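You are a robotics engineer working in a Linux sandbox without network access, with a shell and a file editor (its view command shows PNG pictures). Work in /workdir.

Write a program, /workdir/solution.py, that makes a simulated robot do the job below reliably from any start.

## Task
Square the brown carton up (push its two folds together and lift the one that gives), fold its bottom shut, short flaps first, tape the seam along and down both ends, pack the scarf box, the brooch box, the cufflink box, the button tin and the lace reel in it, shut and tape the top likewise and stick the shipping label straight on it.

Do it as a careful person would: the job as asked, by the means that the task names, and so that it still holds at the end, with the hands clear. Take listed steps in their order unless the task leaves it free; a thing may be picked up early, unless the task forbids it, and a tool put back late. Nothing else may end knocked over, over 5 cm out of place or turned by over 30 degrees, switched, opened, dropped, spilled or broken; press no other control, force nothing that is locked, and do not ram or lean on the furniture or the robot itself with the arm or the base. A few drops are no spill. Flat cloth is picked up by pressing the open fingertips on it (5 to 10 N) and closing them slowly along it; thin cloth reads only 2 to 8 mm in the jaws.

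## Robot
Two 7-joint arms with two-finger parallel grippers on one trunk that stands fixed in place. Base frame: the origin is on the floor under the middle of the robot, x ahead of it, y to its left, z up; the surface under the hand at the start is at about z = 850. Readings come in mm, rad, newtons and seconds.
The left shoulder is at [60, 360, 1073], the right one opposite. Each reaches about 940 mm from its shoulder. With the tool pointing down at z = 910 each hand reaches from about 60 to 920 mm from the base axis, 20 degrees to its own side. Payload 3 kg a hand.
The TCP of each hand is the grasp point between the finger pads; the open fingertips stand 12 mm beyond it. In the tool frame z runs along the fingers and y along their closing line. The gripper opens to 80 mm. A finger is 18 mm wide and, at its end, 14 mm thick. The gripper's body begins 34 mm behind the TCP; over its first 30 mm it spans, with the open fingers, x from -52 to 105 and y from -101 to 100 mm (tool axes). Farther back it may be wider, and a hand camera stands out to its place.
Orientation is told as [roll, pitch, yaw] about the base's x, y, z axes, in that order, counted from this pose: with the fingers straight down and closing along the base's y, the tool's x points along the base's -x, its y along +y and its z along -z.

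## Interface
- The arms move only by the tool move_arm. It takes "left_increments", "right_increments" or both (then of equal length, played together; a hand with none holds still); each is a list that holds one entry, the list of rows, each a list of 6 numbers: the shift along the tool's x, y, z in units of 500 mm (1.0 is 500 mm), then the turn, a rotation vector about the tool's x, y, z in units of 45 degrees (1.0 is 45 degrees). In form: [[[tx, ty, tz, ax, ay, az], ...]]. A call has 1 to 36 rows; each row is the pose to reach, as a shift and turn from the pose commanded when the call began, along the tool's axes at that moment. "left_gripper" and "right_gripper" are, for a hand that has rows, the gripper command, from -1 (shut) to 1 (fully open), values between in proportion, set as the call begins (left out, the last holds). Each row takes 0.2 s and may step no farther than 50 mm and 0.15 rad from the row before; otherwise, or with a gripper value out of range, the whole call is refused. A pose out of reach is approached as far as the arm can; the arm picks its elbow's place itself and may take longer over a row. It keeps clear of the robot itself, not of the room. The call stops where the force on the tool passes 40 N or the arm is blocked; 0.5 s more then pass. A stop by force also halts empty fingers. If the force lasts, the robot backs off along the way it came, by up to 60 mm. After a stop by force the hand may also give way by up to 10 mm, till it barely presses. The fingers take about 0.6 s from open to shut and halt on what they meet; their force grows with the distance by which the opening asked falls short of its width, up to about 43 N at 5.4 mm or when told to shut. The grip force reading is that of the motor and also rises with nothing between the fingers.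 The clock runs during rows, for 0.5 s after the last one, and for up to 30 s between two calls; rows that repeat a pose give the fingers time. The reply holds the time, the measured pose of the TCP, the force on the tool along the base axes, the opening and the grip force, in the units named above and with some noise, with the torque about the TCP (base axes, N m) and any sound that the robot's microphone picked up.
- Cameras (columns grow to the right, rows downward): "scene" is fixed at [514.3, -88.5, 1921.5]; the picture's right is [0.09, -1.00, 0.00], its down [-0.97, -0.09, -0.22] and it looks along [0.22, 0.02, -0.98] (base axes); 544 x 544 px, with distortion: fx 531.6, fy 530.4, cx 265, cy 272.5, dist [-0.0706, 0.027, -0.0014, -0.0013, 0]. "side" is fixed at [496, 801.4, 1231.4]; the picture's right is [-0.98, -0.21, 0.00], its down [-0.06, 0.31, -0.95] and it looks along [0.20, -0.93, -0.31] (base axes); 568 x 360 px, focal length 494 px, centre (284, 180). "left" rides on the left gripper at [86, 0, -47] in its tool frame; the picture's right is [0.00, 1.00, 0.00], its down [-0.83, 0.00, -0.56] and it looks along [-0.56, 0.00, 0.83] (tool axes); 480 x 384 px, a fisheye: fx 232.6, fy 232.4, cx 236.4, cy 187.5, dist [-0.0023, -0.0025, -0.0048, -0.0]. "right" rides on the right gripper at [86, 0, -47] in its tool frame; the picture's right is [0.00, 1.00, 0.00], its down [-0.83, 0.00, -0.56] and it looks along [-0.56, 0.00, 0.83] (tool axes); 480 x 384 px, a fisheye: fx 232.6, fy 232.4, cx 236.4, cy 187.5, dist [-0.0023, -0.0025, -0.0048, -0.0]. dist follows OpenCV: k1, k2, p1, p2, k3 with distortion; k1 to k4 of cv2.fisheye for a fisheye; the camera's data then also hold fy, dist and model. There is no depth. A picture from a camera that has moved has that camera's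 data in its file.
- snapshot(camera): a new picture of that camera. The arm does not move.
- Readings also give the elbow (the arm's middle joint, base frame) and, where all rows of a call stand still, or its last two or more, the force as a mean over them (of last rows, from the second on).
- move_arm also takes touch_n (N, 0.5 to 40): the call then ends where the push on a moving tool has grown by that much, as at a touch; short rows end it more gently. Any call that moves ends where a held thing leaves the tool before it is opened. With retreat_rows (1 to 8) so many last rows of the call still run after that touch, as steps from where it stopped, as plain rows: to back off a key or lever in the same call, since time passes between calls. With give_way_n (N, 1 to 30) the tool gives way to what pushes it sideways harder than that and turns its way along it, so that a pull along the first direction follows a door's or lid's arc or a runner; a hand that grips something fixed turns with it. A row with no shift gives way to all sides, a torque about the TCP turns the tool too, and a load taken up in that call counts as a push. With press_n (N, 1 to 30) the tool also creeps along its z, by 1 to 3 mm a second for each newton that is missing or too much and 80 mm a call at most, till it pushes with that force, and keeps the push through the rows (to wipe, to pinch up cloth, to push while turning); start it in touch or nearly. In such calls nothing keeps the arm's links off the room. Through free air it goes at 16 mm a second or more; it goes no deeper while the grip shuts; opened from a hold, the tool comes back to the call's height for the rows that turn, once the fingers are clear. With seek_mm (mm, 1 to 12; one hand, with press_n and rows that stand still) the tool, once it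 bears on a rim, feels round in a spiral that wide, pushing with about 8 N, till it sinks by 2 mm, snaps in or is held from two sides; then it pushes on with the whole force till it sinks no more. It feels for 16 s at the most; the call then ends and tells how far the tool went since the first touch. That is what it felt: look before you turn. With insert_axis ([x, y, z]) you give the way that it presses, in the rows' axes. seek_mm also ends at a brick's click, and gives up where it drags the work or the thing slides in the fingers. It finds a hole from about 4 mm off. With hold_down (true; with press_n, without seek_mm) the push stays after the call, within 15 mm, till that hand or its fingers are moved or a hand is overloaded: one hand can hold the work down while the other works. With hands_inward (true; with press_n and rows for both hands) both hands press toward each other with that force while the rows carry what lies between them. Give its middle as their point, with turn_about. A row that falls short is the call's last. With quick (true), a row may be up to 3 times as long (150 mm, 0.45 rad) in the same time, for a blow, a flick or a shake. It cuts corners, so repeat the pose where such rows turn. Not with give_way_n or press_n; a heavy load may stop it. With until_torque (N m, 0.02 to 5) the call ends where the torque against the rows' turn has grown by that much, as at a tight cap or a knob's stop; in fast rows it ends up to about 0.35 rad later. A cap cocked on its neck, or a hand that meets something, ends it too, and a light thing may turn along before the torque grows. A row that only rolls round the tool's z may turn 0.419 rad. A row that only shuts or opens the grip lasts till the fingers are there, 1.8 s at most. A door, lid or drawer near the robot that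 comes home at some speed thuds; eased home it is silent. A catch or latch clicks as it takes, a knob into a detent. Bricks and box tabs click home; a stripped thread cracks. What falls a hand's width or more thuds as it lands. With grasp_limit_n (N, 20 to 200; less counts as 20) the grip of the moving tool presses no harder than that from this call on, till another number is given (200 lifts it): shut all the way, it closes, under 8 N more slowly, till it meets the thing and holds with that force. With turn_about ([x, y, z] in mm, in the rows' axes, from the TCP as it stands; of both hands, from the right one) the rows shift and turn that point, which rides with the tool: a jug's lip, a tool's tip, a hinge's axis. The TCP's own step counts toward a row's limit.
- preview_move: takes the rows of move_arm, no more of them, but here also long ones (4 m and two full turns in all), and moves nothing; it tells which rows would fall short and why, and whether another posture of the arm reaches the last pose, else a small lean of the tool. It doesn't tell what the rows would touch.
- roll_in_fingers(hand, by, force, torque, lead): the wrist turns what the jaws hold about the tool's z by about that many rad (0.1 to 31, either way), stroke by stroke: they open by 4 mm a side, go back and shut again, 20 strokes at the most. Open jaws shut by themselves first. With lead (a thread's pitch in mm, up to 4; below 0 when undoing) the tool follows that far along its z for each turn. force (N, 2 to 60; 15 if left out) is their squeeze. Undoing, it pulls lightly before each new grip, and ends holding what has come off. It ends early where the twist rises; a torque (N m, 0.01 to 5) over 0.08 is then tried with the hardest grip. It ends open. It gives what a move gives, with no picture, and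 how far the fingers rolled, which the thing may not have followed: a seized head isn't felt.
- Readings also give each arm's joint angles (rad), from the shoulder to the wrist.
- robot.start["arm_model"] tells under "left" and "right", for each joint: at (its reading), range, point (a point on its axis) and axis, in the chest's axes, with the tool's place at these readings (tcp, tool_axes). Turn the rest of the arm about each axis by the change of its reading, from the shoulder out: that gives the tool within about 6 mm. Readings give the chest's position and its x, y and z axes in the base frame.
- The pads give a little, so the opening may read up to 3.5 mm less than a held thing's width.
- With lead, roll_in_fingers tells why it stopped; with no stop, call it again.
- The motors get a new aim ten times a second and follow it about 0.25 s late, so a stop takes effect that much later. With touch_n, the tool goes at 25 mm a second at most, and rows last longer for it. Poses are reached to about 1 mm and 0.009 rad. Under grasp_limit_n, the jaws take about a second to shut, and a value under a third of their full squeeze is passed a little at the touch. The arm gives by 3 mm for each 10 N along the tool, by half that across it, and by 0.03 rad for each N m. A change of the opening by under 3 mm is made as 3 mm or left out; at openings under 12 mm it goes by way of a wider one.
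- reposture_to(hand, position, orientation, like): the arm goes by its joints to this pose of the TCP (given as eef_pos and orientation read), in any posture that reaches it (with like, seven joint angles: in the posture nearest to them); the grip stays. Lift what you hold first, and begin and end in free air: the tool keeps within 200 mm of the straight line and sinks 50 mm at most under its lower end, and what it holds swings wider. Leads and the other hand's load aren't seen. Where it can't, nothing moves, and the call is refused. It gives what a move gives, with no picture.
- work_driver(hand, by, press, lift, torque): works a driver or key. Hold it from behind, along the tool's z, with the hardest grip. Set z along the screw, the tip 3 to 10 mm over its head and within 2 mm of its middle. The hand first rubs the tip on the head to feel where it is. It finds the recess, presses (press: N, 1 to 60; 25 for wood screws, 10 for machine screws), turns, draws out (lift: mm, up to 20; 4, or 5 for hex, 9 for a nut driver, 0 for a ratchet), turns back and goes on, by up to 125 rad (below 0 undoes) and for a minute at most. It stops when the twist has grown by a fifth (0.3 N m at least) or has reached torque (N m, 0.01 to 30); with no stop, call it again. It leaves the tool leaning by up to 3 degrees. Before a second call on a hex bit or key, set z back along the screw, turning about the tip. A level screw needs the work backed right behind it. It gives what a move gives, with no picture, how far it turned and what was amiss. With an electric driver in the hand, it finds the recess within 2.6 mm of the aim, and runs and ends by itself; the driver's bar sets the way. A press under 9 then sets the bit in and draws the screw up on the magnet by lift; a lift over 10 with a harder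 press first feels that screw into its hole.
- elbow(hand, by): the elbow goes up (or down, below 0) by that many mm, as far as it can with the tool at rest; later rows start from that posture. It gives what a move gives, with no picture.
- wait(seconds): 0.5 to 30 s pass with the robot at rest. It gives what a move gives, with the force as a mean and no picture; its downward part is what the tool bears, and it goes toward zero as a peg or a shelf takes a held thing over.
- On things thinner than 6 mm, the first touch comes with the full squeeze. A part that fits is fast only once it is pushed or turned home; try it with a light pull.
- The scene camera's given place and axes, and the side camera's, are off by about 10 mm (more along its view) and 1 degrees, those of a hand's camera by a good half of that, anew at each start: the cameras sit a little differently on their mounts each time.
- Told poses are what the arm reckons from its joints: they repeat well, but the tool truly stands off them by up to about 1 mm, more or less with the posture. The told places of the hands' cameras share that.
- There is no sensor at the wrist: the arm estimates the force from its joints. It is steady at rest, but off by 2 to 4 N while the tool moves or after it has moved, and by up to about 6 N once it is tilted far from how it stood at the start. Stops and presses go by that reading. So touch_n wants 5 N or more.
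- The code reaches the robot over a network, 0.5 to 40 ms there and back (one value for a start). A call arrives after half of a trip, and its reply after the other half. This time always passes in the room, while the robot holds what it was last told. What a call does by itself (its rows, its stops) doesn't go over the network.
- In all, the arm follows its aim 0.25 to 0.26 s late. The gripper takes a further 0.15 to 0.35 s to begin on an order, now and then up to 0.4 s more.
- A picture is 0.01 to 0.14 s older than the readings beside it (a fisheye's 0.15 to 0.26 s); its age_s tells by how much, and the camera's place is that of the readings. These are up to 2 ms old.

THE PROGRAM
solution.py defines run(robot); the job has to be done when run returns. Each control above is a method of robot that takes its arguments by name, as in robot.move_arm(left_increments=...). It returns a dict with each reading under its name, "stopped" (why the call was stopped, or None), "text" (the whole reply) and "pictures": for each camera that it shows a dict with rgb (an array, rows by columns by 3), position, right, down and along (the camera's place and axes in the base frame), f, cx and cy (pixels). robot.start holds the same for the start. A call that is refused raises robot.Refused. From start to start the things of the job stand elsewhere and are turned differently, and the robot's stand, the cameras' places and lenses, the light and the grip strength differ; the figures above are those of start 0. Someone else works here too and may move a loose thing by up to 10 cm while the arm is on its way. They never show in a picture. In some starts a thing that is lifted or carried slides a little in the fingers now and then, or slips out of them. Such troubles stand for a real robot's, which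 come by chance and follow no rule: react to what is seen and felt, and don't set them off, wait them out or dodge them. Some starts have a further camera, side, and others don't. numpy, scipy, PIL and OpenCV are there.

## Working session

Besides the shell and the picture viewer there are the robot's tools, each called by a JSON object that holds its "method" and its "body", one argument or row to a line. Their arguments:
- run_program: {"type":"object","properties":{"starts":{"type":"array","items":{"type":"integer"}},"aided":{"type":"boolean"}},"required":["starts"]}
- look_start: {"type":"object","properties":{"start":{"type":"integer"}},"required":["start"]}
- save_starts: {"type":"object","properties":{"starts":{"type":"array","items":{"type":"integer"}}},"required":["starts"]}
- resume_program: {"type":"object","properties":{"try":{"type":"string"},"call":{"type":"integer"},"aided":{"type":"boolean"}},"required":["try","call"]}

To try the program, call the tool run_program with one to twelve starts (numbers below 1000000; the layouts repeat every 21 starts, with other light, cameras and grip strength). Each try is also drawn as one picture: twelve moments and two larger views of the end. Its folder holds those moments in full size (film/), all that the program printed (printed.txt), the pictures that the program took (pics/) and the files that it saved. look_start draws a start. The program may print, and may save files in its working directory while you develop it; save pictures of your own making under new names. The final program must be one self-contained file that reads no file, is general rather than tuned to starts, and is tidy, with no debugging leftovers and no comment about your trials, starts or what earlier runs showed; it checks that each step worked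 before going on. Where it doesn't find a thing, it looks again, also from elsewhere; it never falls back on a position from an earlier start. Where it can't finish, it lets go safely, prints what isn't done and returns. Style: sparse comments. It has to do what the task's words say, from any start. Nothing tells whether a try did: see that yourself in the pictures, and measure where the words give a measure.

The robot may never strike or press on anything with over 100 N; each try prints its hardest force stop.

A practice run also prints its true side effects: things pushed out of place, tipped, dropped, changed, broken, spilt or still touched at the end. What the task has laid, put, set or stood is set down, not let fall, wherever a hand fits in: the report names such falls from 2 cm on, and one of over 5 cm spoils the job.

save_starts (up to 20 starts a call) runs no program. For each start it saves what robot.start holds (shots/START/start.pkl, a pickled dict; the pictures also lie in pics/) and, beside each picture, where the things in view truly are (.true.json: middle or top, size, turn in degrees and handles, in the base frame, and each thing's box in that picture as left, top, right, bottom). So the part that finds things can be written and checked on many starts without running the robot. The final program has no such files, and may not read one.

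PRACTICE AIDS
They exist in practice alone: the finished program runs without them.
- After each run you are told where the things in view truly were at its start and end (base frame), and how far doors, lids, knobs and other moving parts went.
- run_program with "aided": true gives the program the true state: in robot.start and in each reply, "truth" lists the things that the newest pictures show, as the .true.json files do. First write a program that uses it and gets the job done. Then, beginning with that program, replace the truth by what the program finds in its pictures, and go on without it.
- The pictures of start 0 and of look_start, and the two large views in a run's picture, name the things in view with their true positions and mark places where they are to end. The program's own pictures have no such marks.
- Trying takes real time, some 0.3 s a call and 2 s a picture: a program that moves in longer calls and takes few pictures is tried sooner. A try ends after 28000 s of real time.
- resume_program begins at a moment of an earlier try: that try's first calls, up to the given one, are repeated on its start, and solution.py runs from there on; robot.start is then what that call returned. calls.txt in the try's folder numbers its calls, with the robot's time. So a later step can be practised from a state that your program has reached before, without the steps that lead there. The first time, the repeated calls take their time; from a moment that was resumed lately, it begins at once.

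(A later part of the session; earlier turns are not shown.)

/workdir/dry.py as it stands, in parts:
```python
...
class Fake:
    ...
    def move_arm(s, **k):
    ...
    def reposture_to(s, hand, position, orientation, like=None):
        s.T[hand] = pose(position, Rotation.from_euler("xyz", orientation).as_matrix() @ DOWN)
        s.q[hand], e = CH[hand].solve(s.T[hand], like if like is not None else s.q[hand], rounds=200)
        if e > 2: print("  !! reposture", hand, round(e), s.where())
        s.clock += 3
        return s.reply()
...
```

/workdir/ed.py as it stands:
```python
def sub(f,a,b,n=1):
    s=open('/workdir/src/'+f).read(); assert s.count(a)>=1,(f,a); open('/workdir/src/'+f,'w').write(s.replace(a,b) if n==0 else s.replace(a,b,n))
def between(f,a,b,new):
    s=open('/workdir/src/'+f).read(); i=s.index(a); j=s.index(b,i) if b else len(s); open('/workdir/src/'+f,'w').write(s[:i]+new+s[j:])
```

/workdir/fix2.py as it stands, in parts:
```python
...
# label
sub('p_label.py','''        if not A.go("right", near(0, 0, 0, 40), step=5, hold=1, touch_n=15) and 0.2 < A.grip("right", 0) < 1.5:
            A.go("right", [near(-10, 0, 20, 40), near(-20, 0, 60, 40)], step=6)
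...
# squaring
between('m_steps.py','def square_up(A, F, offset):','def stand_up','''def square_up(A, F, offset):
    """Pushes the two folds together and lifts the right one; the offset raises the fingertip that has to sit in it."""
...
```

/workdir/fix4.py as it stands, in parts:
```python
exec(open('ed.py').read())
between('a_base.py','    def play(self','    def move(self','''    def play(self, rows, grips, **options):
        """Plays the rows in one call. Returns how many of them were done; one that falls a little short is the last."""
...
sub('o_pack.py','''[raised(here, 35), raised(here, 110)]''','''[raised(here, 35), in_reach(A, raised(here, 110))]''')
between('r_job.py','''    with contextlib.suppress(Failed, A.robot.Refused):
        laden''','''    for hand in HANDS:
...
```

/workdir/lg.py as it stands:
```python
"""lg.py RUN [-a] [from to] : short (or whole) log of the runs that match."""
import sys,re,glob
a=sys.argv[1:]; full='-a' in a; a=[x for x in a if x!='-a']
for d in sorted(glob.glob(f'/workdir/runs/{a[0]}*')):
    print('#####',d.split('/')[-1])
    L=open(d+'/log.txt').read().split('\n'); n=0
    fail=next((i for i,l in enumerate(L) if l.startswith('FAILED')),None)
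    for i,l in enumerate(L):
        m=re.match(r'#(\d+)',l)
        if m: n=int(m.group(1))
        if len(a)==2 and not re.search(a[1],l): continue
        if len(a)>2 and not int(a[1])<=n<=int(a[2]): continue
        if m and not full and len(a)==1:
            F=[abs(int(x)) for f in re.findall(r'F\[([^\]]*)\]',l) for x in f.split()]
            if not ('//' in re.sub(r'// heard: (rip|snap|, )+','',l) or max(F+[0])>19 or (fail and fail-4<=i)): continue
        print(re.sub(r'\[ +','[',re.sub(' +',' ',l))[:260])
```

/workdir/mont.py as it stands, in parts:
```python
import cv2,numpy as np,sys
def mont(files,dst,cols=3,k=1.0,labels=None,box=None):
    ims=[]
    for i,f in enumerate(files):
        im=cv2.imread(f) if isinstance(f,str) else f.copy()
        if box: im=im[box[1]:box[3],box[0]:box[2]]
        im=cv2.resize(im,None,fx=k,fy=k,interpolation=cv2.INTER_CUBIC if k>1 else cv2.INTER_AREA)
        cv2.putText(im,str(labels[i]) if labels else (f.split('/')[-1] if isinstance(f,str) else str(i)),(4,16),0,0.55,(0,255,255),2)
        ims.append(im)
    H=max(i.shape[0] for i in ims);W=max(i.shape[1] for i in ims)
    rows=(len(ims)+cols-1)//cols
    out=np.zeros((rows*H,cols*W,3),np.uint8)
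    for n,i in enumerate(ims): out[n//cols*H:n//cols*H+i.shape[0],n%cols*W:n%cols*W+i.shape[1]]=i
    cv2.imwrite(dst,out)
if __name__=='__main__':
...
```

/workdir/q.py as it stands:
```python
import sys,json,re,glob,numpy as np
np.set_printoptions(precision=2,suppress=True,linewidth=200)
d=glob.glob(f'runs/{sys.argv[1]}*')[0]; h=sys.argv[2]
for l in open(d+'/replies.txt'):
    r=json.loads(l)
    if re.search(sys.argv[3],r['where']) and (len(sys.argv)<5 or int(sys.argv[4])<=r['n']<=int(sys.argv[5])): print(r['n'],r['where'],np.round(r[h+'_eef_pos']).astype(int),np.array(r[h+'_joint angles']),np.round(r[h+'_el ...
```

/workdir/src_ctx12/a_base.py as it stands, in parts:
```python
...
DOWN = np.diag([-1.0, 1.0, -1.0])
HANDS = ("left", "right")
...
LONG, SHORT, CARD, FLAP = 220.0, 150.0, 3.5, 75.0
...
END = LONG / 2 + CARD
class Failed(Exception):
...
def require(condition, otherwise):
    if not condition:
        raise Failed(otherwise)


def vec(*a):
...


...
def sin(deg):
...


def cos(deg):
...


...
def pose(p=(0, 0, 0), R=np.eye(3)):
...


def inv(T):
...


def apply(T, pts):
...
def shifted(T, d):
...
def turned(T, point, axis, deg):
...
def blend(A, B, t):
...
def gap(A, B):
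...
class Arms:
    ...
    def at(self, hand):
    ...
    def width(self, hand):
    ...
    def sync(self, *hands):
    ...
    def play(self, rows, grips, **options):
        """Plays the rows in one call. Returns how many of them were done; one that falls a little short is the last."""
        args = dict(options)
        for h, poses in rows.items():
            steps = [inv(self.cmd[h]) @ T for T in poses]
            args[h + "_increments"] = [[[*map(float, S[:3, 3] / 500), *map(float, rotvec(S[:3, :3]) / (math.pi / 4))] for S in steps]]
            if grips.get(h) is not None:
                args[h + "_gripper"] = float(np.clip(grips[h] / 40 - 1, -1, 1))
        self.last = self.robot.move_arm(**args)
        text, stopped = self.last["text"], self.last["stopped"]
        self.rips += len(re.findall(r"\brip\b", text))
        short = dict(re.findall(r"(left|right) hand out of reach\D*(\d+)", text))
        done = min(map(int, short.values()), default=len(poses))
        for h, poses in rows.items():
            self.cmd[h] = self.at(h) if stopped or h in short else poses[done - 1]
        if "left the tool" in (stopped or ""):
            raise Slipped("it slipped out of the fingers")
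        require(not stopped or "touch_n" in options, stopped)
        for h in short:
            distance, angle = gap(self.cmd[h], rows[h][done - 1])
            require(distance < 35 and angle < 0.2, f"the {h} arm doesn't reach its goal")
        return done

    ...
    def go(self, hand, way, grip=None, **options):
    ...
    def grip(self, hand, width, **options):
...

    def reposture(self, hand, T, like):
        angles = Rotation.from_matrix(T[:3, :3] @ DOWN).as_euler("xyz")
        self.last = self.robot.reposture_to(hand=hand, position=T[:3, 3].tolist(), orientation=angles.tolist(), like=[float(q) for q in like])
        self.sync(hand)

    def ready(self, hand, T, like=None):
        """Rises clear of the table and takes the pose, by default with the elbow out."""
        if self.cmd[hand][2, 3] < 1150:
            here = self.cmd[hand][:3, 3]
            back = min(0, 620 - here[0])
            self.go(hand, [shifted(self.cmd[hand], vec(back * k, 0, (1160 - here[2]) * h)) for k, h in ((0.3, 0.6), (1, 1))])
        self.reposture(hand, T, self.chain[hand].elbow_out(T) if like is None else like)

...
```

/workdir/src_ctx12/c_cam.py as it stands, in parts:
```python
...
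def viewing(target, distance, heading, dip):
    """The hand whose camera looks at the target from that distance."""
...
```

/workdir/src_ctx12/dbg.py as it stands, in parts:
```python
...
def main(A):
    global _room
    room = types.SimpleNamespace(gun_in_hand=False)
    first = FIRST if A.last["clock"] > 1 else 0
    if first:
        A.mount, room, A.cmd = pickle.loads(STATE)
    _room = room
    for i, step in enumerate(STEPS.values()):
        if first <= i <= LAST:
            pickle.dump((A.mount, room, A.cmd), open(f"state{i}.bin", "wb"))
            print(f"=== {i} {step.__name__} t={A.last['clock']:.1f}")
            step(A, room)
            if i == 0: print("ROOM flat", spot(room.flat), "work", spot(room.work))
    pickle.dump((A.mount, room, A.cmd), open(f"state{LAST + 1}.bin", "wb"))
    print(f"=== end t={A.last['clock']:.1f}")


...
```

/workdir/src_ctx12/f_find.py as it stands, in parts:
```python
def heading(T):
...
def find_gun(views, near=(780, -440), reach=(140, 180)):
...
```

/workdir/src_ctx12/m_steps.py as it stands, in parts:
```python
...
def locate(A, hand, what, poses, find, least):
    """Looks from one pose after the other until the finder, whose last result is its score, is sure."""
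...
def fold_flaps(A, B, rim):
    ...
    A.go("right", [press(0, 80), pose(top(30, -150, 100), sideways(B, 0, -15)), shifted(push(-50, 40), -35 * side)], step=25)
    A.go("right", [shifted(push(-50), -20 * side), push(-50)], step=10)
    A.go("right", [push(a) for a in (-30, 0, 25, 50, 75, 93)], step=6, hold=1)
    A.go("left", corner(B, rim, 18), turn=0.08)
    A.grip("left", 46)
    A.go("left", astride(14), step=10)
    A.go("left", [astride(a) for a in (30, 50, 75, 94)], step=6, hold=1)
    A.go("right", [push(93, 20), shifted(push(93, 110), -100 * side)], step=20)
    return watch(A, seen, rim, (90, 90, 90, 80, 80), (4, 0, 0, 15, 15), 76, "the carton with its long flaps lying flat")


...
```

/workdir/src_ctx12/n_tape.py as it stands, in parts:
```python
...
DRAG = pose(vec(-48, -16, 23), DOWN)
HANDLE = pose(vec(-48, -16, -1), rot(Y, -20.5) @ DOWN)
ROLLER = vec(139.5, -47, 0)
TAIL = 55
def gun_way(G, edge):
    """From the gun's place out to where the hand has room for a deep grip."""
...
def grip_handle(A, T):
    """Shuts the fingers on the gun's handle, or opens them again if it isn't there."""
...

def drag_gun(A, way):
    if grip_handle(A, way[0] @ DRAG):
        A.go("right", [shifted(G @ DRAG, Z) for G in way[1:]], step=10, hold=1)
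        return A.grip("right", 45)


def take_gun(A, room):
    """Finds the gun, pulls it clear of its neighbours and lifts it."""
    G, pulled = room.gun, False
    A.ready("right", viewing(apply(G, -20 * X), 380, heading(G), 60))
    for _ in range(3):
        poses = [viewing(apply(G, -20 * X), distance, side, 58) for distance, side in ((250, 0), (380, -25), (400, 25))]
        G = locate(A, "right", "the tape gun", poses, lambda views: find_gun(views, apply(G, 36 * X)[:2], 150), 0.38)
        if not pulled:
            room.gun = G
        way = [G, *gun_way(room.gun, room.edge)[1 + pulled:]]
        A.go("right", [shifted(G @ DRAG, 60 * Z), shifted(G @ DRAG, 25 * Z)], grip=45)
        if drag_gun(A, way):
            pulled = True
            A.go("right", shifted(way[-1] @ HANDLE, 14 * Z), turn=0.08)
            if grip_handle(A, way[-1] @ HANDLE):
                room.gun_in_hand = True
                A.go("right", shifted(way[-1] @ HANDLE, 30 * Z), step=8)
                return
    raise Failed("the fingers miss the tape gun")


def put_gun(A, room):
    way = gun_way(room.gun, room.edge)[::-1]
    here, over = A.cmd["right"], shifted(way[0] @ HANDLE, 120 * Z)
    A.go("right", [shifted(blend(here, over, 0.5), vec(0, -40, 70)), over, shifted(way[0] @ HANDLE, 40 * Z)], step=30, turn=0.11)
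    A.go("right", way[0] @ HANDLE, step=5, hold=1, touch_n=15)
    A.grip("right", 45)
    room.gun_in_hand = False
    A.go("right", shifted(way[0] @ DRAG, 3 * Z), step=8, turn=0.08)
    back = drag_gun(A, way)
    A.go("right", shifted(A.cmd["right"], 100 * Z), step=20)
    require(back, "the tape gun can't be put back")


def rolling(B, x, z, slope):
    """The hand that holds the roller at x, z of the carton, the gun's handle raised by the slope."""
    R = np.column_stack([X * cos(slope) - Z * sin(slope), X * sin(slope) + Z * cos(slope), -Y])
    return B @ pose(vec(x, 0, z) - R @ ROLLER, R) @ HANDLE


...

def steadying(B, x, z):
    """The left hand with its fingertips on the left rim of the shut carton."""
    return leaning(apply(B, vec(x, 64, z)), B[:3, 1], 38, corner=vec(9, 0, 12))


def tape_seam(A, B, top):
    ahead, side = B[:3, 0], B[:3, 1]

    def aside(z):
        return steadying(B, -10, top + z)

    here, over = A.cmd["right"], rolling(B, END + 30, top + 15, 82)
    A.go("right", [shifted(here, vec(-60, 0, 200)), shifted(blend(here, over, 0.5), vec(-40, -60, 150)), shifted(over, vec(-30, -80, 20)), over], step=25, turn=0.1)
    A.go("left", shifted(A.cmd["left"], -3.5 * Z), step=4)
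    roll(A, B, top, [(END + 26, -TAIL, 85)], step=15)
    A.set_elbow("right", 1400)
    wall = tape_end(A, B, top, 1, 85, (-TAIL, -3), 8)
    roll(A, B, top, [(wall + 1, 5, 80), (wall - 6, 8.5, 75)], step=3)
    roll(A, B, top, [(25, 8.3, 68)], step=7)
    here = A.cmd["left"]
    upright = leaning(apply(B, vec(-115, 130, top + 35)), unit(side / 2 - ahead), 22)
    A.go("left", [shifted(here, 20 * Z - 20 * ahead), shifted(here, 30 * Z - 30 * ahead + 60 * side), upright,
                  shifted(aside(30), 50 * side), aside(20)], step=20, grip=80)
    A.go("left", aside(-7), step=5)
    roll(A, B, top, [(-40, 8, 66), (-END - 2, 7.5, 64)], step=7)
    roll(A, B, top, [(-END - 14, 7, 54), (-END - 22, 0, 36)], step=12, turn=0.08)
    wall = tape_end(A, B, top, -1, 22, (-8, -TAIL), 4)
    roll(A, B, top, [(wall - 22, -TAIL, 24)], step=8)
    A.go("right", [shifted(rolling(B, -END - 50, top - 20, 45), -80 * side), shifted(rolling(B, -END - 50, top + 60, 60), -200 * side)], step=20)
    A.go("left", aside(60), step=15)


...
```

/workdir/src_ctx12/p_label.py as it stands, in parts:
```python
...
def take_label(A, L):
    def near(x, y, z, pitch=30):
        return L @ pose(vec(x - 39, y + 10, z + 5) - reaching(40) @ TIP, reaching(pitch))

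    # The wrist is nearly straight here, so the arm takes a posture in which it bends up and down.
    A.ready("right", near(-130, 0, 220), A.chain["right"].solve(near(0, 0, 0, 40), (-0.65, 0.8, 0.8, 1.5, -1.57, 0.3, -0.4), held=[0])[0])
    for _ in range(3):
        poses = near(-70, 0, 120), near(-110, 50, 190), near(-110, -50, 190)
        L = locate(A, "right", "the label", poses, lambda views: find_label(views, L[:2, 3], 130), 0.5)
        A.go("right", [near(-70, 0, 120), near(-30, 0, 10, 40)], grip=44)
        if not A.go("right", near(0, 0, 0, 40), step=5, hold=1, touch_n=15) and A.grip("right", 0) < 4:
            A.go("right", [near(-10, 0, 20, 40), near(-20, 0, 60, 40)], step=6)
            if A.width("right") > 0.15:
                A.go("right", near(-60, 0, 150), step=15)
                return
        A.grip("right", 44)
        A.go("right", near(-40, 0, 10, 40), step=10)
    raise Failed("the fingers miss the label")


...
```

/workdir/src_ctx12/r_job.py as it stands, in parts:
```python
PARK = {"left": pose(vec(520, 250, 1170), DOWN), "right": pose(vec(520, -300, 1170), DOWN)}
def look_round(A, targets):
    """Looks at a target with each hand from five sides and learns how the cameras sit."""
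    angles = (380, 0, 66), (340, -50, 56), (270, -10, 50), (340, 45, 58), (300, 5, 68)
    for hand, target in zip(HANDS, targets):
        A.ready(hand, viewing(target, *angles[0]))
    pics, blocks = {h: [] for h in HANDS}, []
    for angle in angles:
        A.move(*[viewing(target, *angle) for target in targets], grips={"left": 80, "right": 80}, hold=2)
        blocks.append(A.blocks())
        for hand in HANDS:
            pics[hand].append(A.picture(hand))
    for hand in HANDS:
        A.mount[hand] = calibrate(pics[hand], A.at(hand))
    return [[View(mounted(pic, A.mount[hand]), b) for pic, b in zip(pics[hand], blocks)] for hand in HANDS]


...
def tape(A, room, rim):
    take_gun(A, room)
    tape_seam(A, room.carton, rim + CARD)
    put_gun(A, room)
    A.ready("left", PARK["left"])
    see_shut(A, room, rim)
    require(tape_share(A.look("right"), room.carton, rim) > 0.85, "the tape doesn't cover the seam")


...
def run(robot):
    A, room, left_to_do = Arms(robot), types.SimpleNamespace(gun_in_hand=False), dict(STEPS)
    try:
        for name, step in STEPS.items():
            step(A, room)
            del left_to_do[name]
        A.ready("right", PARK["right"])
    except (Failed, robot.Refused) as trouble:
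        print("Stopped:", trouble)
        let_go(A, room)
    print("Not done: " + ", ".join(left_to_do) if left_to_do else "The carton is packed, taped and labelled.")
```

```bash
cd /workdir && for r in 076_start36 076_start39 076_start40 075_start32; do python3 lg.py $r "take_label" | cut -c1-200; done; grep -h "reposture" runs/076_start56/calls.txt | tail -2 | cut -c1-400; python3 q.py 076_start56 right "watch|fold_flaps" 350 400 | tail -5
```

```text
##### 076_start36
#373 786s take_label:1270 |r [613 -123 1158] F[4 0 -1] w79.8 :: W89 at [667 -44 902] 172
#374 790s take_label:1270 reposture_to |r [719 -235 1158] F[-1 2 0] w79.8 q[-1.2 0.3 1.5 2. -1.7 0.5 0. ] :: W89 at [667 -44 902] 172
#375 791s take_label:1273 |r [779 -242 1057] F[1 0 0] w79.8 :: W89 at [667 -44 902] 172
#377 793s take_label:1274 |r [819 -249 947] F[3 2 1] w43.8 :: W89 at [667 -44 902] 172
#378 795s take_label:1275 |r [848 -252 937] F[1 1 2] w43.8 :: W89 at [667 -44 902] 172
#379 797s take_label:1275 |r [848 -251 945] F[0 1 12] w2.1 g30 :: W89 at [667 -44 902] 172
#380 800s take_label:1276 |r [829 -250 997] F[2 1 0] w0.3 :: W89 at [667 -44 902] 172
#381 802s take_label:1278 |r [790 -245 1087] F[1 1 0] w0.3 :: W89 at [667 -44 902] 172
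##### 076_start39
#381 781s take_label:1270 |r [612 -123 1160] F[-2 1 -3] w79.8 :: W89 at [670 -39 902] 170
#382 784s take_label:1270 reposture_to |r [726 -296 1158] F[1 0 3] w79.8 q[-1.2 0.2 1.3 2. -1.7 0.3 -0. ] :: W89 at [670 -39 902] 170
#383 786s take_label:1273 |r [786 -301 1058] F[-1 -2 2] w79.8 :: W89 at [670 -39 902] 170
#385 787s take_label:1274 |r [828 -305 949] F[0 0 1] w43.8 :: W89 at [670 -39 902] 170
#386 789s take_label:1275 |r [858 -308 938] F[0 -1 0] w43.8 :: W89 at [670 -39 902] 170
#387 791s take_label:1275 |r [858 -308 946] F[-2 -1 11] w1.7 g24 :: W89 at [670 -39 902] 170
#388 794s take_label:1276 |r [838 -306 999] F[1 -2 1] w0.4 :: W89 at [670 -39 902] 170
#389 796s take_label:1278 |r [798 -303 1088] F[2 -1 2] w0.4 :: W89 at [670 -39 902] 170
##### 076_start40
#411 840s take_label:1270 |r [616 -124 1160] F[1 -1 1] w80.0 :: W90 at [674 -40 903] 170
#412 843s take_label:1270 reposture_to |r [673 -266 1158] F[-2 -1 -2] w80.0 q[0. -0. 0. 2.1 -1.7 -0. 0.2] :: W90 at [674 -40 903] 170
#413 845s take_label:1273 |r [734 -264 1058] F[-2 -2 -2] w80.0 :: W90 at [674 -40 903] 170
#415 847s take_label:1274 |r [775 -263 947] F[-2 -1 -3] w43.7 :: W90 at [674 -40 903] 170
#416 849s take_label:1275 |r [805 -262 938] F[0 0 -2] w43.7 :: W90 at [674 -40 902] 170
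#417 851s take_label:1275 |r [808 -263 947] F[-1 -3 10] w0.8 g31 :: W90 at [674 -40 902] 170
#418 853s take_label:1276 |r [785 -263 998] F[-1 -2 -2] w0.4 :: W90 at [674 -40 903] 170
#419 855s take_label:1278 |r [745 -264 1088] F[-1 -2 -4] w0.4 :: W90 at [674 -40 903] 170
##### 075_start32
#379 782s take_label:1262 |r [613 -126 1159] F[-1 -3 0] w79.9 :: W89 at [673 -40 902] 170
#380 785s take_label:1262 reposture_to |r [726 -303 1158] F[0 -1 1] w79.9 q[-1.3 0.3 1.3 2. -1.7 0.2 -0.1] :: W89 at [673 -40 902] 170
#381 787s take_label:1265 |r [785 -304 1057] F[0 -2 2] w79.9 :: W89 at [673 -40 902] 170
#383 789s take_label:1266 |r [826 -306 948] F[-2 -1 1] w43.9 :: W89 at [673 -40 902] 170
#384 792s take_label:1267 |r [856 -306 938] F[-1 -3 1] w43.9 :: W89 at [673 -40 902] 170
#385 794s take_label:1267 |r [855 -304 945] F[-4 -2 15] w2.0 g30 :: W89 at [673 -40 902] 170
#386 797s take_label:1268 |r [837 -305 997] F[-1 -3 1] w0.3 :: W89 at [673 -40 902] 170
#387 799s take_label:1270 |r [796 -305 1087] F[0 -3 1] w0.3 :: W89 at [673 -40 902] 170
181 398.2 s reposture_to
258 558.2 s reposture_to
```

```bash
cd /workdir && tail -22 runs/076_start56/log.txt | cut -c1-420; python3 lg.py 076_start56 "take_gun" | cut -c1-250 | head -3; grep -h "take_gun.*reposture" runs/07[4-6]*/log.txt | sed -E 's/.*\|r/r/; s/::.*//' | sort | uniq -c | sort -rn | head -40
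```

```text
#308 647s fold_flaps:919 |r [656 -99 993] F[-1 3 2] w80.1 :: W90 t[60 75 -33 -2] at [673 -39 903] 169
#309 649s fold_flaps:920 |r [662 -100 974] F[-1 0 3] w79.9 :: W90 t[82 82 -33 -2] at [674 -38 903] 170
#310 650s fold_flaps:921 |r [661 -99 962] F[-2 0 5] w79.9 :: W90 t[91 91 -33 -2] at [674 -38 903] 170
#311 653s fold_flaps:922 |l [579 16 998] F[1 1 -1] w3.3 |r [661 -100 961] F[-4 -2 4] w80.1 :: W90 t[92 92 -33 41] at [674 -39 903] 170
#312 656s fold_flaps:923 |r [677 -221 1034] F[-1 0 1] w80.1 :: W90 t[86 86 -33 41] at [672 -41 902] 169
#313 658s fold_flaps:924 |r [684 -188 994] F[0 -1 0] w80.1 :: W90 t[86 86 -33 41] at [672 -41 902] 169
#314 664s fold_flaps:925 |r [705 -79 971] F[1 -2 8] w79.9 :: W90 t[90 90 87 41] at [673 -40 903] 169
#315 666s fold_flaps:926 |l [582 37 1010] F[-3 -1 -2] w3.3 |r [705 -79 971] F[0 -2 7] w79.9 :: W90 t[90 90 88 18] at [673 -40 903] 169
#316 668s fold_flaps:927 |l [582 37 1010] F[0 -2 -2] w46.4 |r [705 -79 971] F[1 -1 7] w79.9 :: W90 t[90 90 88 7] at [673 -40 903] 169
#317 669s fold_flaps:928 |l [596 19 1019] F[-1 1 0] w46.6 :: W90 t[90 90 89 12] at [673 -40 903] 169
#318 672s fold_flaps:929 |l [588 -23 971] F[2 3 10] w46.6 :: W90 at [673 -40 903] 170
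#319 674s fold_flaps:930 |l [588 -23 971] F[2 3 10] w46.6 |r [686 -177 1079] F[1 0 0] w80.1 :: W90 at [673 -40 903] 170
#320 677s watch:846 |l [588 -23 971] F[2 2 10] w46.6 |r [611 -123 1135] F[-2 0 0] w80.1 :: W90 at [672 -40 903] 170
SEEN p39 carton [669.8 -40.8 -10.9] [90 90 90 91 92] score 0.49 err [-2.1 -0.9 -0.4] [ 0.  0. nan  1.  2.] cpu 0.2
=== 7 tape_top t=677.1
#322 678s take_gun:975 |l [588 -23 971] F[2 2 10] w46.6 |r [612 -123 1160] F[-3 0 0] w80.1 :: W90 at [672 -40 903] 170
FAILED ['main:1650', 'tape_top:1434', 'tape:1580', 'tape:1404', 'take_gun:975', 'ready:193', 'reposture:184', 'g:1606', 'call:68'] it found no way there; nothing moved
[-0.5  0.8  1.3  2.1 -1.7  0.9  1.5] [-0.9  0.3  1.4  1.8 -0.3  1.2 -0.4]
#327 680s let_go:1473 |l [587 -24 974] F[1 -2 8] w71.3 :: W90 t[- 89 86 85] at [672 -40 903] 170
#328 684s let_go:1475 |l [563 -17 1160] F[-6 1 -19] w71.9 |r [612 -125 1167] F[4 -1 18] w80.1 :: W90 t[87 87 46 51] at [658 -37 903] 170
#329 685s let_go:1473 |l [563 -17 1160] F[-6 1 -18] w71.9 |r [612 -125 1167] F[4 -2 18] w80.1 :: W90 t[87 87 46 51] at [658 -37 903] 170
#330 687s let_go:1475 |r [609 -127 1200] F[-1 0 1] w80.1 :: W90 t[87 87 46 51] at [658 -37 902] 170
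##### 076_start56
#120 253s take_gun:975 reposture_to |l [589 -24 1045] F[3 1 9] w46.2 q[-0.6 1. 1.6 2.1 -1.7 1.1 1.4] |r [621 -544 1155] F[-2 -1 0] w79.4 q[-0. 0.1 -0.3 1.7 0. 1.4 -0.3] :: W90 b[90 90 90 89] t[0 - - -0] at [670 -37 976] -8
#121 254s take_gun:978 |l [590 -24 1045] F[2 0 8] w46.2 |r [681 -544 1041] F[-1 0 0] w79.4 :: W90 t[0 - - -] at [670 -37 976] -8
      1 r [674 -495 1155] F[1 -2 0] w80.1 q[-0. 0.3 -0.2 1.5 0. 1.5 -0.3] 
      1 r [674 -494 1155] F[0 -1 0] w80.1 q[-0. 0.3 -0.2 1.5 0. 1.5 -0.3] 
      1 r [662 -418 1155] F[1 1 2] w79.8 q[-0. 0.2 -0.1 1.6 0. 1.4 -0. ] 
      1 r [625 -543 1155] F[-1 1 1] w80.1 q[-0. 0.1 -0.3 1.7 0. 1.4 -0.3] 
      1 r [625 -445 1156] F[0 -1 0] w79.6 q[-0.1 0.1 -0.1 1.7 -0. 1.4 -0.1] 
      1 r [624 -544 1155] F[1 -1 0] w80.1 q[-0. 0.2 -0.3 1.7 0. 1.4 -0.3] 
      1 r [624 -541 1155] F[0 -1 0] w80.1 q[-0. 0.1 -0.3 1.7 0. 1.4 -0.3] 
      1 r [624 -445 1156] F[0 -3 2] w79.6 q[-0.1 0.1 -0.1 1.7 -0. 1.4 -0.1] 
      1 r [624 -445 1156] F[-1 0 0] w79.9 q[-0.1 0.1 -0.1 1.8 -0. 1.4 -0.1] 
      1 r [624 -445 1155] F[1 0 0] w79.8 q[-0.1 0.1 -0. 1.7 -0. 1.4 -0.1] 
      1 r [624 -445 1155] F[-2 2 0] w79.4 q[-0.1 0.1 -0.1 1.8 -0. 1.4 -0.2] 
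      1 r [624 -444 1155] F[-1 0 0] w79.7 q[-0.1 0.1 -0.1 1.8 -0. 1.4 -0.1] 
      1 r [624 -395 1156] F[2 2 0] w79.5 q[-0.1 0.1 0. 1.8 -0. 1.4 -0.1] 
      1 r [624 -395 1156] F[1 0 1] w80.0 q[-0.1 0.1 0.1 1.8 -0. 1.4 -0.1] 
      1 r [624 -395 1155] F[2 0 1] w80.0 q[-0.1 0.1 0. 1.8 -0. 1.4 -0.1] 
      1 r [624 -393 1156] F[2 1 2] w79.5 q[-0.2 0.1 0.2 1.8 -0. 1.4 -0.1] 
      1 r [623 -542 1155] F[-1 -1 1] w79.7 q[-0.1 0.1 -0.2 1.7 0. 1.4 -0.3] 
      1 r [623 -446 1156] F[-1 -1 0] w80.1 q[-0.1 0.1 -0. 1.8 -0. 1.4 -0.2] 
      1 r [623 -445 1155] F[2 1 -1] w79.4 q[-0.1 0.1 -0. 1.8 -0. 1.4 -0.1] 
      1 r [623 -444 1156] F[0 -2 0] w79.9 q[-0.2 0.1 0. 1.8 -0. 1.4 -0.1] 
      1 r [623 -444 1156] F[-3 0 -1] w79.9 q[-0. 0.1 -0.1 1.8 -0. 1.4 -0.1] 
      1 r [623 -444 1155] F[0 -2 0] w79.8 q[-0.2 0.1 0. 1.8 -0. 1.4 -0.1] 
      1 r [623 -442 1155] F[0 -1 0] w79.5 q[-0.1 0.1 -0. 1.8 -0. 1.4 -0.1] 
      1 r [622 -545 1155] F[-1 1 -1] w80.0 q[-0. 0.1 -0.3 1.7 0. 1.4 -0.3] 
      1 r [622 -545 1155] F[-1 0 -1] w79.6 q[-0. 0.1 -0.3 1.7 0. 1.4 -0.3] 
      1 r [622 -445 1155] F[-1 -1 1] w80.0 q[-0.1 0.1 -0. 1.8 -0. 1.4 -0.1] 
      1 r [622 -444 1155] F[0 1 2] w79.8 q[0. 0.1 -0.2 1.8 0. 1.4 -0.1] 
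      1 r [621 -544 1155] F[-2 -1 0] w79.4 q[-0. 0.1 -0.3 1.7 0. 1.4 -0.3] 
      1 FAILED ['main:1650', 'tape_top:1434', 'tape:1580', 'tape:1404', 'take_gun:975', 'ready:193', 'reposture:184', 'g:1606', 'call:68'] it found no way there; nothing moved
```

```bash
cd /workdir && python3 - <<'E'
exec(open('ed.py').read())
sub('m_steps.py','(90, 90, 90, 80, 80), (4, 0, 0, 15, 15), 76','(89, 90, 90, 90, 87), (3, 0, 0, 20, 20), 76')
sub('a_base.py','''        self.last = self.robot.move_arm(**args)
        text, stopped = self.last["text"], self.last["stopped"]
''','''        idle = {h: self.at(h) for h in HANDS if h not in rows}
        self.last = self.robot.move_arm(**args)
        text, stopped = self.last["text"], self.last["stopped"]
        if stopped:
            self.cmd.update(idle)
''')
between('a_base.py','    def reposture(','    def ready(','''    def reposture(self, hand, T, like):
        """Takes a pose in the posture nearest to these joint angles; where the robot finds no way there, the hand comes nearer first."""
        angles = Rotation.from_matrix(T[:3, :3] @ DOWN).as_euler("xyz")
        for turn in (0, 0.5, 1):
            with contextlib.suppress(self.robot.Refused):
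                self.last = self.robot.reposture_to(hand=hand, position=T[:3, 3].tolist(), orientation=angles.tolist(), like=[float(q) for q in like])
                return self.sync(hand)
            self.go(hand, pose(blend(self.cmd[hand], T, 0.7 + 0.3 * turn)[:3, 3], blend(self.cmd[hand], T, turn)[:3, :3]))

''')
between('n_tape.py','def drag_gun(','def put_gun(','''def drag_gun(A, way):
    A.go("right", [shifted(G @ DRAG, Z) for G in way], step=10, hold=1)
    A.grip("right", 45)


def take_gun(A, room):
    """Finds the gun, pulls it clear of its neighbours and lifts it."""
    G = gun_way(room.gun, room.edge)[-1] if room.gun_out else room.gun
    A.ready("right", viewing(apply(G, -20 * X), 380, heading(G), 60))
    for _ in range(3):
        poses = [viewing(apply(G, -20 * X), distance, side, 58) for distance, side in ((250, 0), (380, -25), (400, 25))]
        G = locate(A, "right", "the tape gun", poses, lambda views: find_gun(views, apply(G, 36 * X)[:2], 150), 0.38)
        if not room.gun_out:
            room.gun = G
        way = gun_way(room.gun, room.edge)[1 + room.gun_out:]
        A.go("right", [shifted(G @ DRAG, 60 * Z), shifted(G @ DRAG, 25 * Z)], grip=45)
        if grip_handle(A, G @ DRAG):
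            G, room.gun_out = way[-1], True
            drag_gun(A, way)
            A.go("right", shifted(G @ HANDLE, 14 * Z), turn=0.08)
            if grip_handle(A, G @ HANDLE):
                room.gun_in_hand = True
                A.go("right", shifted(G @ HANDLE, 30 * Z), step=8)
                return
    raise Failed("the fingers miss the tape gun")


def with_gun(A, room, work):
    """Does some work with the gun in the right hand, and begins anew if it slips out."""
    for _ in range(4):
        try:
            if not room.gun_in_hand:
                take_gun(A, room)
            return work()
        except Slipped:
            room.gun_in_hand = False
    raise Failed("the tape gun keeps slipping out")


''')
sub('n_tape.py','''    back = drag_gun(A, way)
    A.go("right", shifted(A.cmd["right"], 100 * Z), step=20)
    require(back, "the tape gun can't be put back")
''','''    if grip_handle(A, way[0] @ DRAG):
        drag_gun(A, way[1:])
        room.gun_out = False
    A.go("right", shifted(A.cmd["right"], 100 * Z), step=20)
    require(not room.gun_out, "the tape gun can't be put back")
''')
between('n_tape.py','def rolling(','def steadying(','''def rolling(B, x, z, slope, twist=0):
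    """The hand that holds the roller at x, z of the carton, the gun's handle raised by the slope. A twist turns it against the handle."""
    R = np.column_stack([X * cos(slope) - Z * sin(slope), X * sin(slope) + Z * cos(slope), -Y])
    return B @ pose(vec(x, 0, z) - R @ ROLLER, R) @ turned(HANDLE, HANDLE[:3, 3], Z, twist)


def roll(A, B, top, way, **options):
    """Takes the roller through (x, height over the top, slope and perhaps twist)."""
    A.go("right", [rolling(B, x, top + z, *angles) for x, z, *angles in way], **options)


def tape_end(A, B, top, out, slope, heights, push):
    """Rolls along the far (1) or near (-1) end wall. The gun yields in the jaws under this push, the more the weaker they are,
    so the hand keeps closing in and twists after it. Returns where it ends and its twist."""
    first, last = heights
    for more in (0, 3, 6):
        before, twist = A.rips, -out * (more + np.interp(A.last["right_grasp_force"], (20, 30), (7, 0)))
        roll(A, B, top, [(out * (END + 26), first, slope)], step=15)
        roll(A, B, top, [(out * (END + 6), first, slope)], step=4, hold=1)
        wall = apply(inv(B) @ A.at("right") @ inv(HANDLE), ROLLER)[0] - out * (push + more)
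        roll(A, B, top, [(wall, first, slope, 0.8 * twist), (wall - 4 * out, last, slope, twist)], step=4, turn=0.04)
        if A.rips - before >= 1 + (more == 0):
            return wall - 4 * out, twist
        roll(A, B, top, [(out * (END + 26), last, slope, twist / 2)], step=10)
    raise Failed("no tape sticks to the carton's end")


''')
sub('n_tape.py','def tape_seam(A, B, top):\n','def tape_seam(A, B, top, pressing):\n')
sub('n_tape.py','''    A.go("left", shifted(A.cmd["left"], -3.5 * Z), step=4)
''','''    if gap(A.cmd["left"], pressing)[0] < 20:
        A.go("left", pressing, step=4)
''')
sub('n_tape.py','''    wall = tape_end(A, B, top, 1, 85, (-TAIL, -3), 8)
''','''    wall, _ = tape_end(A, B, top, 1, 85, (-TAIL, -3), 8)
''')
sub('n_tape.py','''    wall = tape_end(A, B, top, -1, 22, (-8, -TAIL), 4)
    roll(A, B, top, [(wall - 22, -TAIL, 24)], step=8)
''','''    wall, twist = tape_end(A, B, top, -1, 22, (-8, -TAIL), 4)
    roll(A, B, top, [(wall - 22 - 2 * twist, -TAIL, 24, twist)], step=8)
''')
sub('r_job.py','''    take_gun(A, room)
    tape_seam(A, room.carton, rim + CARD)
    put_gun(A, room)
    A.ready("left"''','''    pressing = shifted(A.cmd["left"], -3.5 * Z)
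    with_gun(A, room, lambda: tape_seam(A, room.carton, rim + CARD, pressing))
    with_gun(A, room, lambda: put_gun(A, room))
    A.ready("left"''')
sub('r_job.py','SimpleNamespace(gun_in_hand=False)','SimpleNamespace(gun_out=False, gun_in_hand=False)')
sub('dbg.py','SimpleNamespace(gun_in_hand=False)','SimpleNamespace(gun_out=False, gun_in_hand=False)')
sub('dbg.py','    _room = room\n','    vars(room).setdefault("gun_out", False)\n    _room = room\n')
sub('r_job.py','''    for hand in HANDS:
        with contextlib.suppress(Failed, A.robot.Refused):
            A.grip(hand, min(80, A.width(hand) + 25))
            back = shifted(A.cmd[hand], -40 * A.cmd[hand][:3, 2])
            A.go(hand, [back, shifted(back, max(0, 1170 - back[2, 3]) * Z)], step=15)
''','''    for hand in sorted(HANDS, key=lambda h: -A.cmd[h][2, 3]):
        with contextlib.suppress(Failed, A.robot.Refused):
            A.grip(hand, min(80, A.width(hand) + 25))
            back = shifted(A.cmd[hand], -40 * A.cmd[hand][:3, 2])
            up = shifted(back, max(0, 1170 - back[2, 3]) * Z)
            A.go(hand, [back, up, pose(PARK[hand][:3, 3], up[:3, :3])], step=15)
''')
sub('p_label.py','''        if not A.go("right", near(0, 0, 0, 40), step=5, hold=1, touch_n=15) and A.grip("right", 0) < 4:
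''','''        under = not A.go("right", near(0, 0, 0, 40), step=5, hold=1, touch_n=15)
        if under:
            A.go("right", near(0, 0, 5, 40), grip=0, hold=4, touch_n=35)
        if under and A.width("right") < 4:
''')
E
python3 mk.py 076_start38 3 4
```

```text
076_start38 t 247.7 [['117', '247.7', 's', 'move_arm'], ['118', '247.8', 's', 'snapshot']]
```

```bash
cd /workdir && python3 - <<'E'
exec(open('ed.py').read())
sub('n_tape.py','[(out * (END + 26), last, slope, twist / 2)]','[(out * (END + 26), (first + last) / 2, slope)]')
E
cat > exp/ends.py <<'E'

ENDS = True
E
python3 mk.py 076_start38 3 3 exp/ends.py
```

```text
076_start38 t 247.7 [['117', '247.7', 's', 'move_arm'], ['118', '247.8', 's', 'snapshot']]
```

{"method": "resume_program", "body": {
  "try": "076_start38",
  "call": 118,
  "aided": true
}}

```text
start 38: the program ran to its end; ended at 362 s after 55 calls; force stops 0; side effects: none; picture: runs/077_start38/film.png
truly, at the start (base frame, mm): brown carton middle [687.0, 13.0, 852.0], turned -84.0 degrees; scarf box middle [638.0, 273.0, 872.0], turned 83.0 degrees; brown carton inside top [643.0, 8.0, 928.0], turned -84.0 degrees; brooch box middle [716.0, 214.0, 871.0], turned 83.0 degrees; cufflink box middle [728.0, 310.0, 873.0], turned 83.0 degrees; button tin middle [798.0, 204.0, 873.0], turned 83.0 degrees; lace reel middle [810.0, 299.0, 873.0], turned 83.0 degrees; shipping label middle [910.0, -328.0, 925.0], turned -87.0 degrees; brown carton back bottom flap middle [615.0, -146.0, 861.0], turned to 0.0 degrees (shut 90.0, open 0.0); brown carton right bottom flap middle [623.0, -181.0, 854.0], turned to -0.0 degrees (shut 90.0, open 0.0); brown carton back wall middle [703.0, -136.0, 861.0], turned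 to 178.0 degrees (shut 90.0, open 0.0); brown carton front bottom flap middle [599.0, 3.0, 852.0], turned to 0.0 degrees (shut 90.0, open 0.0); brown carton right wall middle [707.0, -172.0, 854.0], turned to 2.0 degrees (shut 90.0, open 0.0); brown carton left bottom flap middle [599.0, 38.0, 858.0], turned to 0.0 degrees (shut 90.0, open 0.0); order board middle [722.0, 262.0, 854.0], turned 83.0 degrees; skein middle [680.0, 560.0, 867.0], turned 110.0 degrees
truly, at the end (base frame, mm): brown carton middle [663.0, -112.0, 976.0], turned -7.0 degrees; scarf box middle [638.0, 273.0, 872.0], turned 83.0 degrees; brown carton inside top [672.0, -35.0, 1021.0], turned -7.0 degrees; brooch box middle [716.0, 214.0, 871.0], turned 83.0 degrees; cufflink box middle [728.0, 310.0, 873.0], turned 83.0 degrees; button tin middle [798.0, 204.0, 873.0], turned 83.0 degrees; lace reel middle [810.0, 299.0, 873.0], turned 83.0 degrees; shipping label middle [910.0, -328.0, 925.0], turned -87.0 degrees; brown carton front bottom flap middle [668.0, -74.0, 1027.0], turned to 90.3 degrees (shut 90.0, open 0.0); brown carton left bottom flap middle [599.0, -27.0, 1023.0], turned to 90.0 degrees (shut 90.0, open 0.0); brown carton back bottom flap middle [677.0, 3.0, 1027.0], turned to 90.3 degrees (shut 90.0, open 0.0); brown carton right bottom flap middle [745.0, -44.0, 1023.0], turned to 90.0 degrees (shut 90.0, open 0.0); brown carton left wall middle [561.0, -22.0, 976.0], turned to 89.8 degrees (shut 90.0, open 0.0); brown carton back wall middle [681.0, 41.0, 976.0], turned to 90.2 degrees (shut 90.0, open 0.0); brown carton right wall middle [783.0, -48.0, 976.0], turned to 89.8 degrees (shut 90.0, open 0.0); brown carton front top flap middle [663.0, -111.0, 888.0],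 turned to 1.4 degrees (shut 90.0, open 0.0)
truly, parts that move: brown carton back bottom flap turns from 90 (shut) to 0 (open) degrees: 0 at the start, -68.1 to 90.3 on the way, 90.3 at the end; brown carton right bottom flap turns from 90 (shut) to 0 (open) degrees: -0 at the start, -0 to 120 on the way, 90 at the end; brown carton back wall turns from 90 (shut) to 0 (open) degrees: 178 at the start, 45 to 178 on the way, 90.2 at the end; brown carton front bottom flap turns from 90 (shut) to 0 (open) degrees: 0 at the start, -67.9 to 90.3 on the way, 90.3 at the end; brown carton right wall turns from 90 (shut) to 0 (open) degrees: 2 at the start, 2 to 135 on the way, 89.8 at the end; brown carton left bottom flap turns from 90 (shut) to 0 (open) degrees: 0 at the start, -0.2 to 112.8 on the way, 90 at the end; brown carton left wall turns from 90 (shut) to 0 (open) degrees: 2 at the start, 2 to 135 on the way, 89.8 at the end; brown carton left top flap turns from 90 (shut) to 0 (open) degrees: 0 at the start, 0 to 0 on the way, 0 at the end
```

```bash
cd /workdir; python3 t40.py 077_start38 | cut -c12-; grep SEEN runs/077_start38/log.txt; ls runs/077_start38/*.ends; grep -l "\.ends" t*.py
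```

```text
 12 take_gun:995 centre [1. 2. 0.] handle [-92. -16.  -1.] pry 0.6 tilt 1.1 w 22.0 [-1.5  1.2 -3.7] 0
 13 tape_seam:1066 centre [1. 2. 1.] handle [-92. -15.  -1.] pry 0.7 tilt 1.3 w 22.0 [ 1.  -1.6 -2.3] 0
 14 tape_seam:1068 centre [1. 1. 0.] handle [-92. -15.  -2.] pry 0.3 tilt 1.2 w 22.0 [ 0.9 -1.3 -2.8] 0
 15 tape_seam:1069 centre [ 2.  1. -0.] handle [-92. -16.  -1.] pry 0.8 tilt 0.8 w 22.0 [ 0.  -0.1 -1.8] 0
 16 tape_seam:1070 centre [ 1.  2. -0.] handle [-92. -16.  -1.] pry 1.0 tilt 0.7 w 22.0 [ 0.3  0.2 -1.9] 0
 17 tape_end:1044 centre [ 1.  2. -0.] handle [-92. -16.  -1.] pry 1.0 tilt 0.7 w 22.0 [ 0.2  0.2 -1.9] 0
 18 tape_end:1045 centre [ 1.  1. -0.] handle [-92. -17.  -1.] pry 1.1 tilt 0.7 w 22.0 [ 4.4  0.  -2.5] 0
 19 tape_end:1047 centre [-0.  8.  0.] handle [-90. -22.  -2.] pry 8.5 tilt 1.3 w 24.5 [ 4.8  0.1 -5.8] 2
 20 tape_seam:1072 centre [4. 3. 1.] handle [-90. -18.  -1.] pry 3.0 tilt 1.0 w 22.4 [5.3 0.1 1.1] 1
 21 tape_seam:1073 centre [2. 8. 1.] handle [-88. -22.  -1.] pry 9.1 tilt 0.9 w 24.9 [ 2.4 -1.   4.1] 1
 22 tape_seam:1076 centre [3. 9. 0.] handle [-88. -21.  -0.] pry 8.5 tilt 0.4 w 24.5 [-0.1 -0.5  4.4] 0
 23 tape_seam:1078 centre [3. 9. 0.] handle [-88. -21.  -1.] pry 8.5 tilt 0.4 w 24.5 [-0.1 -0.6  4.4] 0
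 24 tape_seam:1079 centre [2. 8. 0.] handle [-88. -21.  -0.] pry 8.3 tilt 0.5 w 24.5 [3.7 0.9 1.9] 4
 25 tape_seam:1080 centre [ 6. -0.  1.] handle [-88. -15.  -0.] pry -1.2 tilt 0.3 w 22.4 [ 0.9  0.5 -2.9] 1
 26 tape_end:1044 centre [ 6. -0.  0.] handle [-89. -15.  -1.] pry -1.1 tilt 0.6 w 22.4 [ 1.8 -0.1 -1.9] 0
 27 tape_end:1045 centre [ 8. -6.  1.] handle [-87. -11.  -0.] pry -6.6 tilt 1.0 w 24.3 [-4.6  0.8 -2.4] 1
 28 tape_end:1047 centre [ 10. -15.   5.] handle [-84.  -6.  -2.] pry -15.1 tilt 3.7 w 28.1 [-5.3  1.4 -0.8] 1
 29 tape_seam:1082 centre [ 10. -14.   4.] handle [-85.  -5.  -1.] pry -15.0 tilt 3.4 w 28.1 [ 2.2 -0.6 -2.9] 0
 30 tape_seam:1083 centre [11. -3.  2.] handle [-83. -13.  -0.] pry -3.1 tilt 1.5 w 23.4 [ 0.1  1.7 -3. ] 0
 31 tape_seam:1084 centre [11. -2.  2.] handle [-83. -13.   0.] pry -3.2 tilt 0.8 w 23.2 [ 0.2  0.8 -3.7] 0
 32 put_gun:1015 centre [ 11.   1. -13.] handle [-81. -16.   7.] pry 1.0 tilt -11.8 w 22.0 [-0.6  0.1  0.5] 0
 33 put_gun:1016 centre [13.  2. -1.] handle [-81. -16.  -1.] pry 1.2 tilt -0.3 w 22.0 [-1.5  0.9  1.8] 0
SEEN p1 gun [ 751.8 -445.2   -0.5] err [ 0.8 -0.2 -0.5] score 0.50 cpu 0.3
SEEN p2 carton [672.8 -34.7  -6.8] [90 90 90 90 90] score 0.34 err [ 0.3  0.8 -0.2] [-0.  0.  0. -0. -0.] cpu 0.2
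SEEN p3 share 1.00 cpu 0.0
runs/077_start38/p05.ends
t32.py
```

```bash
cd /workdir && cat t32.py; python3 mont.py v/a.png 3 1.2 runs/077_start38/p03_right.png runs/077_start38/p04_right.png runs/077_start38/p05_right.png; python3 lg.py 077_start38 -a 19 40 | cut -c1-200
```

```text
exec(open('dev.py').read())
ims=[];lab=[]
for d in sys.argv[1:]:
  for e in sorted(glob.glob(f'runs/{d}/p*.ends')):
    n=int(e.split('/p')[-1].split('.')[0]); B,rim=load(e)
    for k,out in ((n-1,-1),(n,1)):
        v=view_of(pfile('runs/'+d,k))
        Tb=true_box(as_A(v))
        T=B@pose(vec(out*END,0,rim+CARD),np.column_stack([out*Y,Z,out*X]))
        ims.append(gridded(v.pic,T,(-60,60),(-100,20),k=2.4,step=10)); lab.append(f'{d[-2:]} p{k} {"near" if out<0 else "far"}')
mont(ims,'v/a.png',4,1,lab)
##### 077_start38
#19 287s tape_end:1047 |l [588 -25 1044] F[-2 3 16] w46.4 |r [804 -54 1216] F[5 0 -6] w24.5 // heard: rip, rip :: W90 t[0 - - -] at [673 -38 977] -7
#20 290s tape_seam:1072 |l [589 -25 1044] F[2 1 16] w46.4 |r [765 -48 1228] F[5 0 1] w22.4 // heard: rip :: W90 t[0 - - -] at [674 -38 976] -7
#21 294s tape_seam:1073 |l [589 -25 1044] F[2 1 16] w46.4 |r [661 -36 1225] F[2 -1 4] w24.9 // heard: rip :: W90 t[0 - - -] at [674 -38 976] -7
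#22 299s tape_seam:1076 |l [674 26 1065] F[-1 -2 0] w80.0 :: W90 at [671 -36 976] -7
#23 300s tape_seam:1078 |l [674 27 1044] F[0 -1 9] w80.0 :: W90 at [672 -36 976] -7
#24 306s tape_seam:1079 |l [674 27 1044] F[-1 0 9] w80.0 |r [508 -19 1221] F[4 1 2] w24.5 // heard: rip, rip, rip, rip :: W90 at [672 -36 976] -7
#25 308s tape_seam:1080 |l [674 27 1044] F[0 -1 9] w80.0 |r [409 -7 1163] F[1 0 -3] w22.4 // heard: rip :: W90 at [672 -36 976] -7
#26 310s tape_end:1044 |l [674 27 1044] F[-1 -1 10] w80.0 |r [377 -4 1122] F[2 0 -2] w22.4 :: W90 at [672 -36 976] -7
#27 311s tape_end:1045 |l [674 27 1044] F[0 -1 10] w80.0 |r [395 -5 1121] F[-5 1 -2] w24.3 // heard: rip :: W90 at [672 -36 976] -7
#28 315s tape_end:1047 |l [674 27 1044] F[0 -1 10] w80.0 |r [400 -6 1074] F[-5 1 -1] w28.1 // heard: rip :: W90 at [672 -36 976] -7
#29 316s tape_seam:1082 |l [674 27 1044] F[0 -1 10] w80.0 |r [371 -3 1080] F[2 -1 -3] w28.1 :: W90 at [672 -35 976] -7
#30 320s tape_seam:1083 |l [674 27 1044] F[0 -1 10] w80.0 |r [425 -210 1268] F[0 2 -3] w23.4 // heard: snap :: W90 at [672 -35 976] -7
#31 322s tape_seam:1084 |l [673 26 1105] F[0 -1 0] w80.0 :: W90 at [672 -35 976] -7
#32 326s put_gun:1015 |r [619 -395 919] F[-1 0 0] w22.0 :: W90 at [672 -35 976] -7
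#33 328s put_gun:1016 |r [619 -395 879] F[-2 1 2] w22.0 :: W90 at [672 -35 976] -7
#34 330s put_gun:1017 |r [619 -395 878] F[-1 2 2] w45.0 :: W90 at [672 -35 976] -7
#35 332s put_gun:1019 |r [619 -394 906] F[-1 1 0] w45.0 :: W90 at [672 -35 976] -7
#36 333s grip_handle:967 |r [618 -395 902] F[-2 1 2] w45.0 :: W90 at [672 -35 976] -7
#37 334s grip_handle:967 |r [618 -395 902] F[-2 1 2] w21.9 g21 :: W90 at [672 -35 976] -7
#38 338s drag_gun:974 |r [703 -461 902] F[-2 0 2] w21.9 :: W90 at [672 -35 976] -7
#39 340s drag_gun:975 |r [703 -461 903] F[-2 0 1] w44.8 :: W90 at [672 -35 976] -7
#40 342s put_gun:1023 |r [704 -461 1003] F[0 0 0] w44.8 :: W90 at [672 -35 976] -7
```

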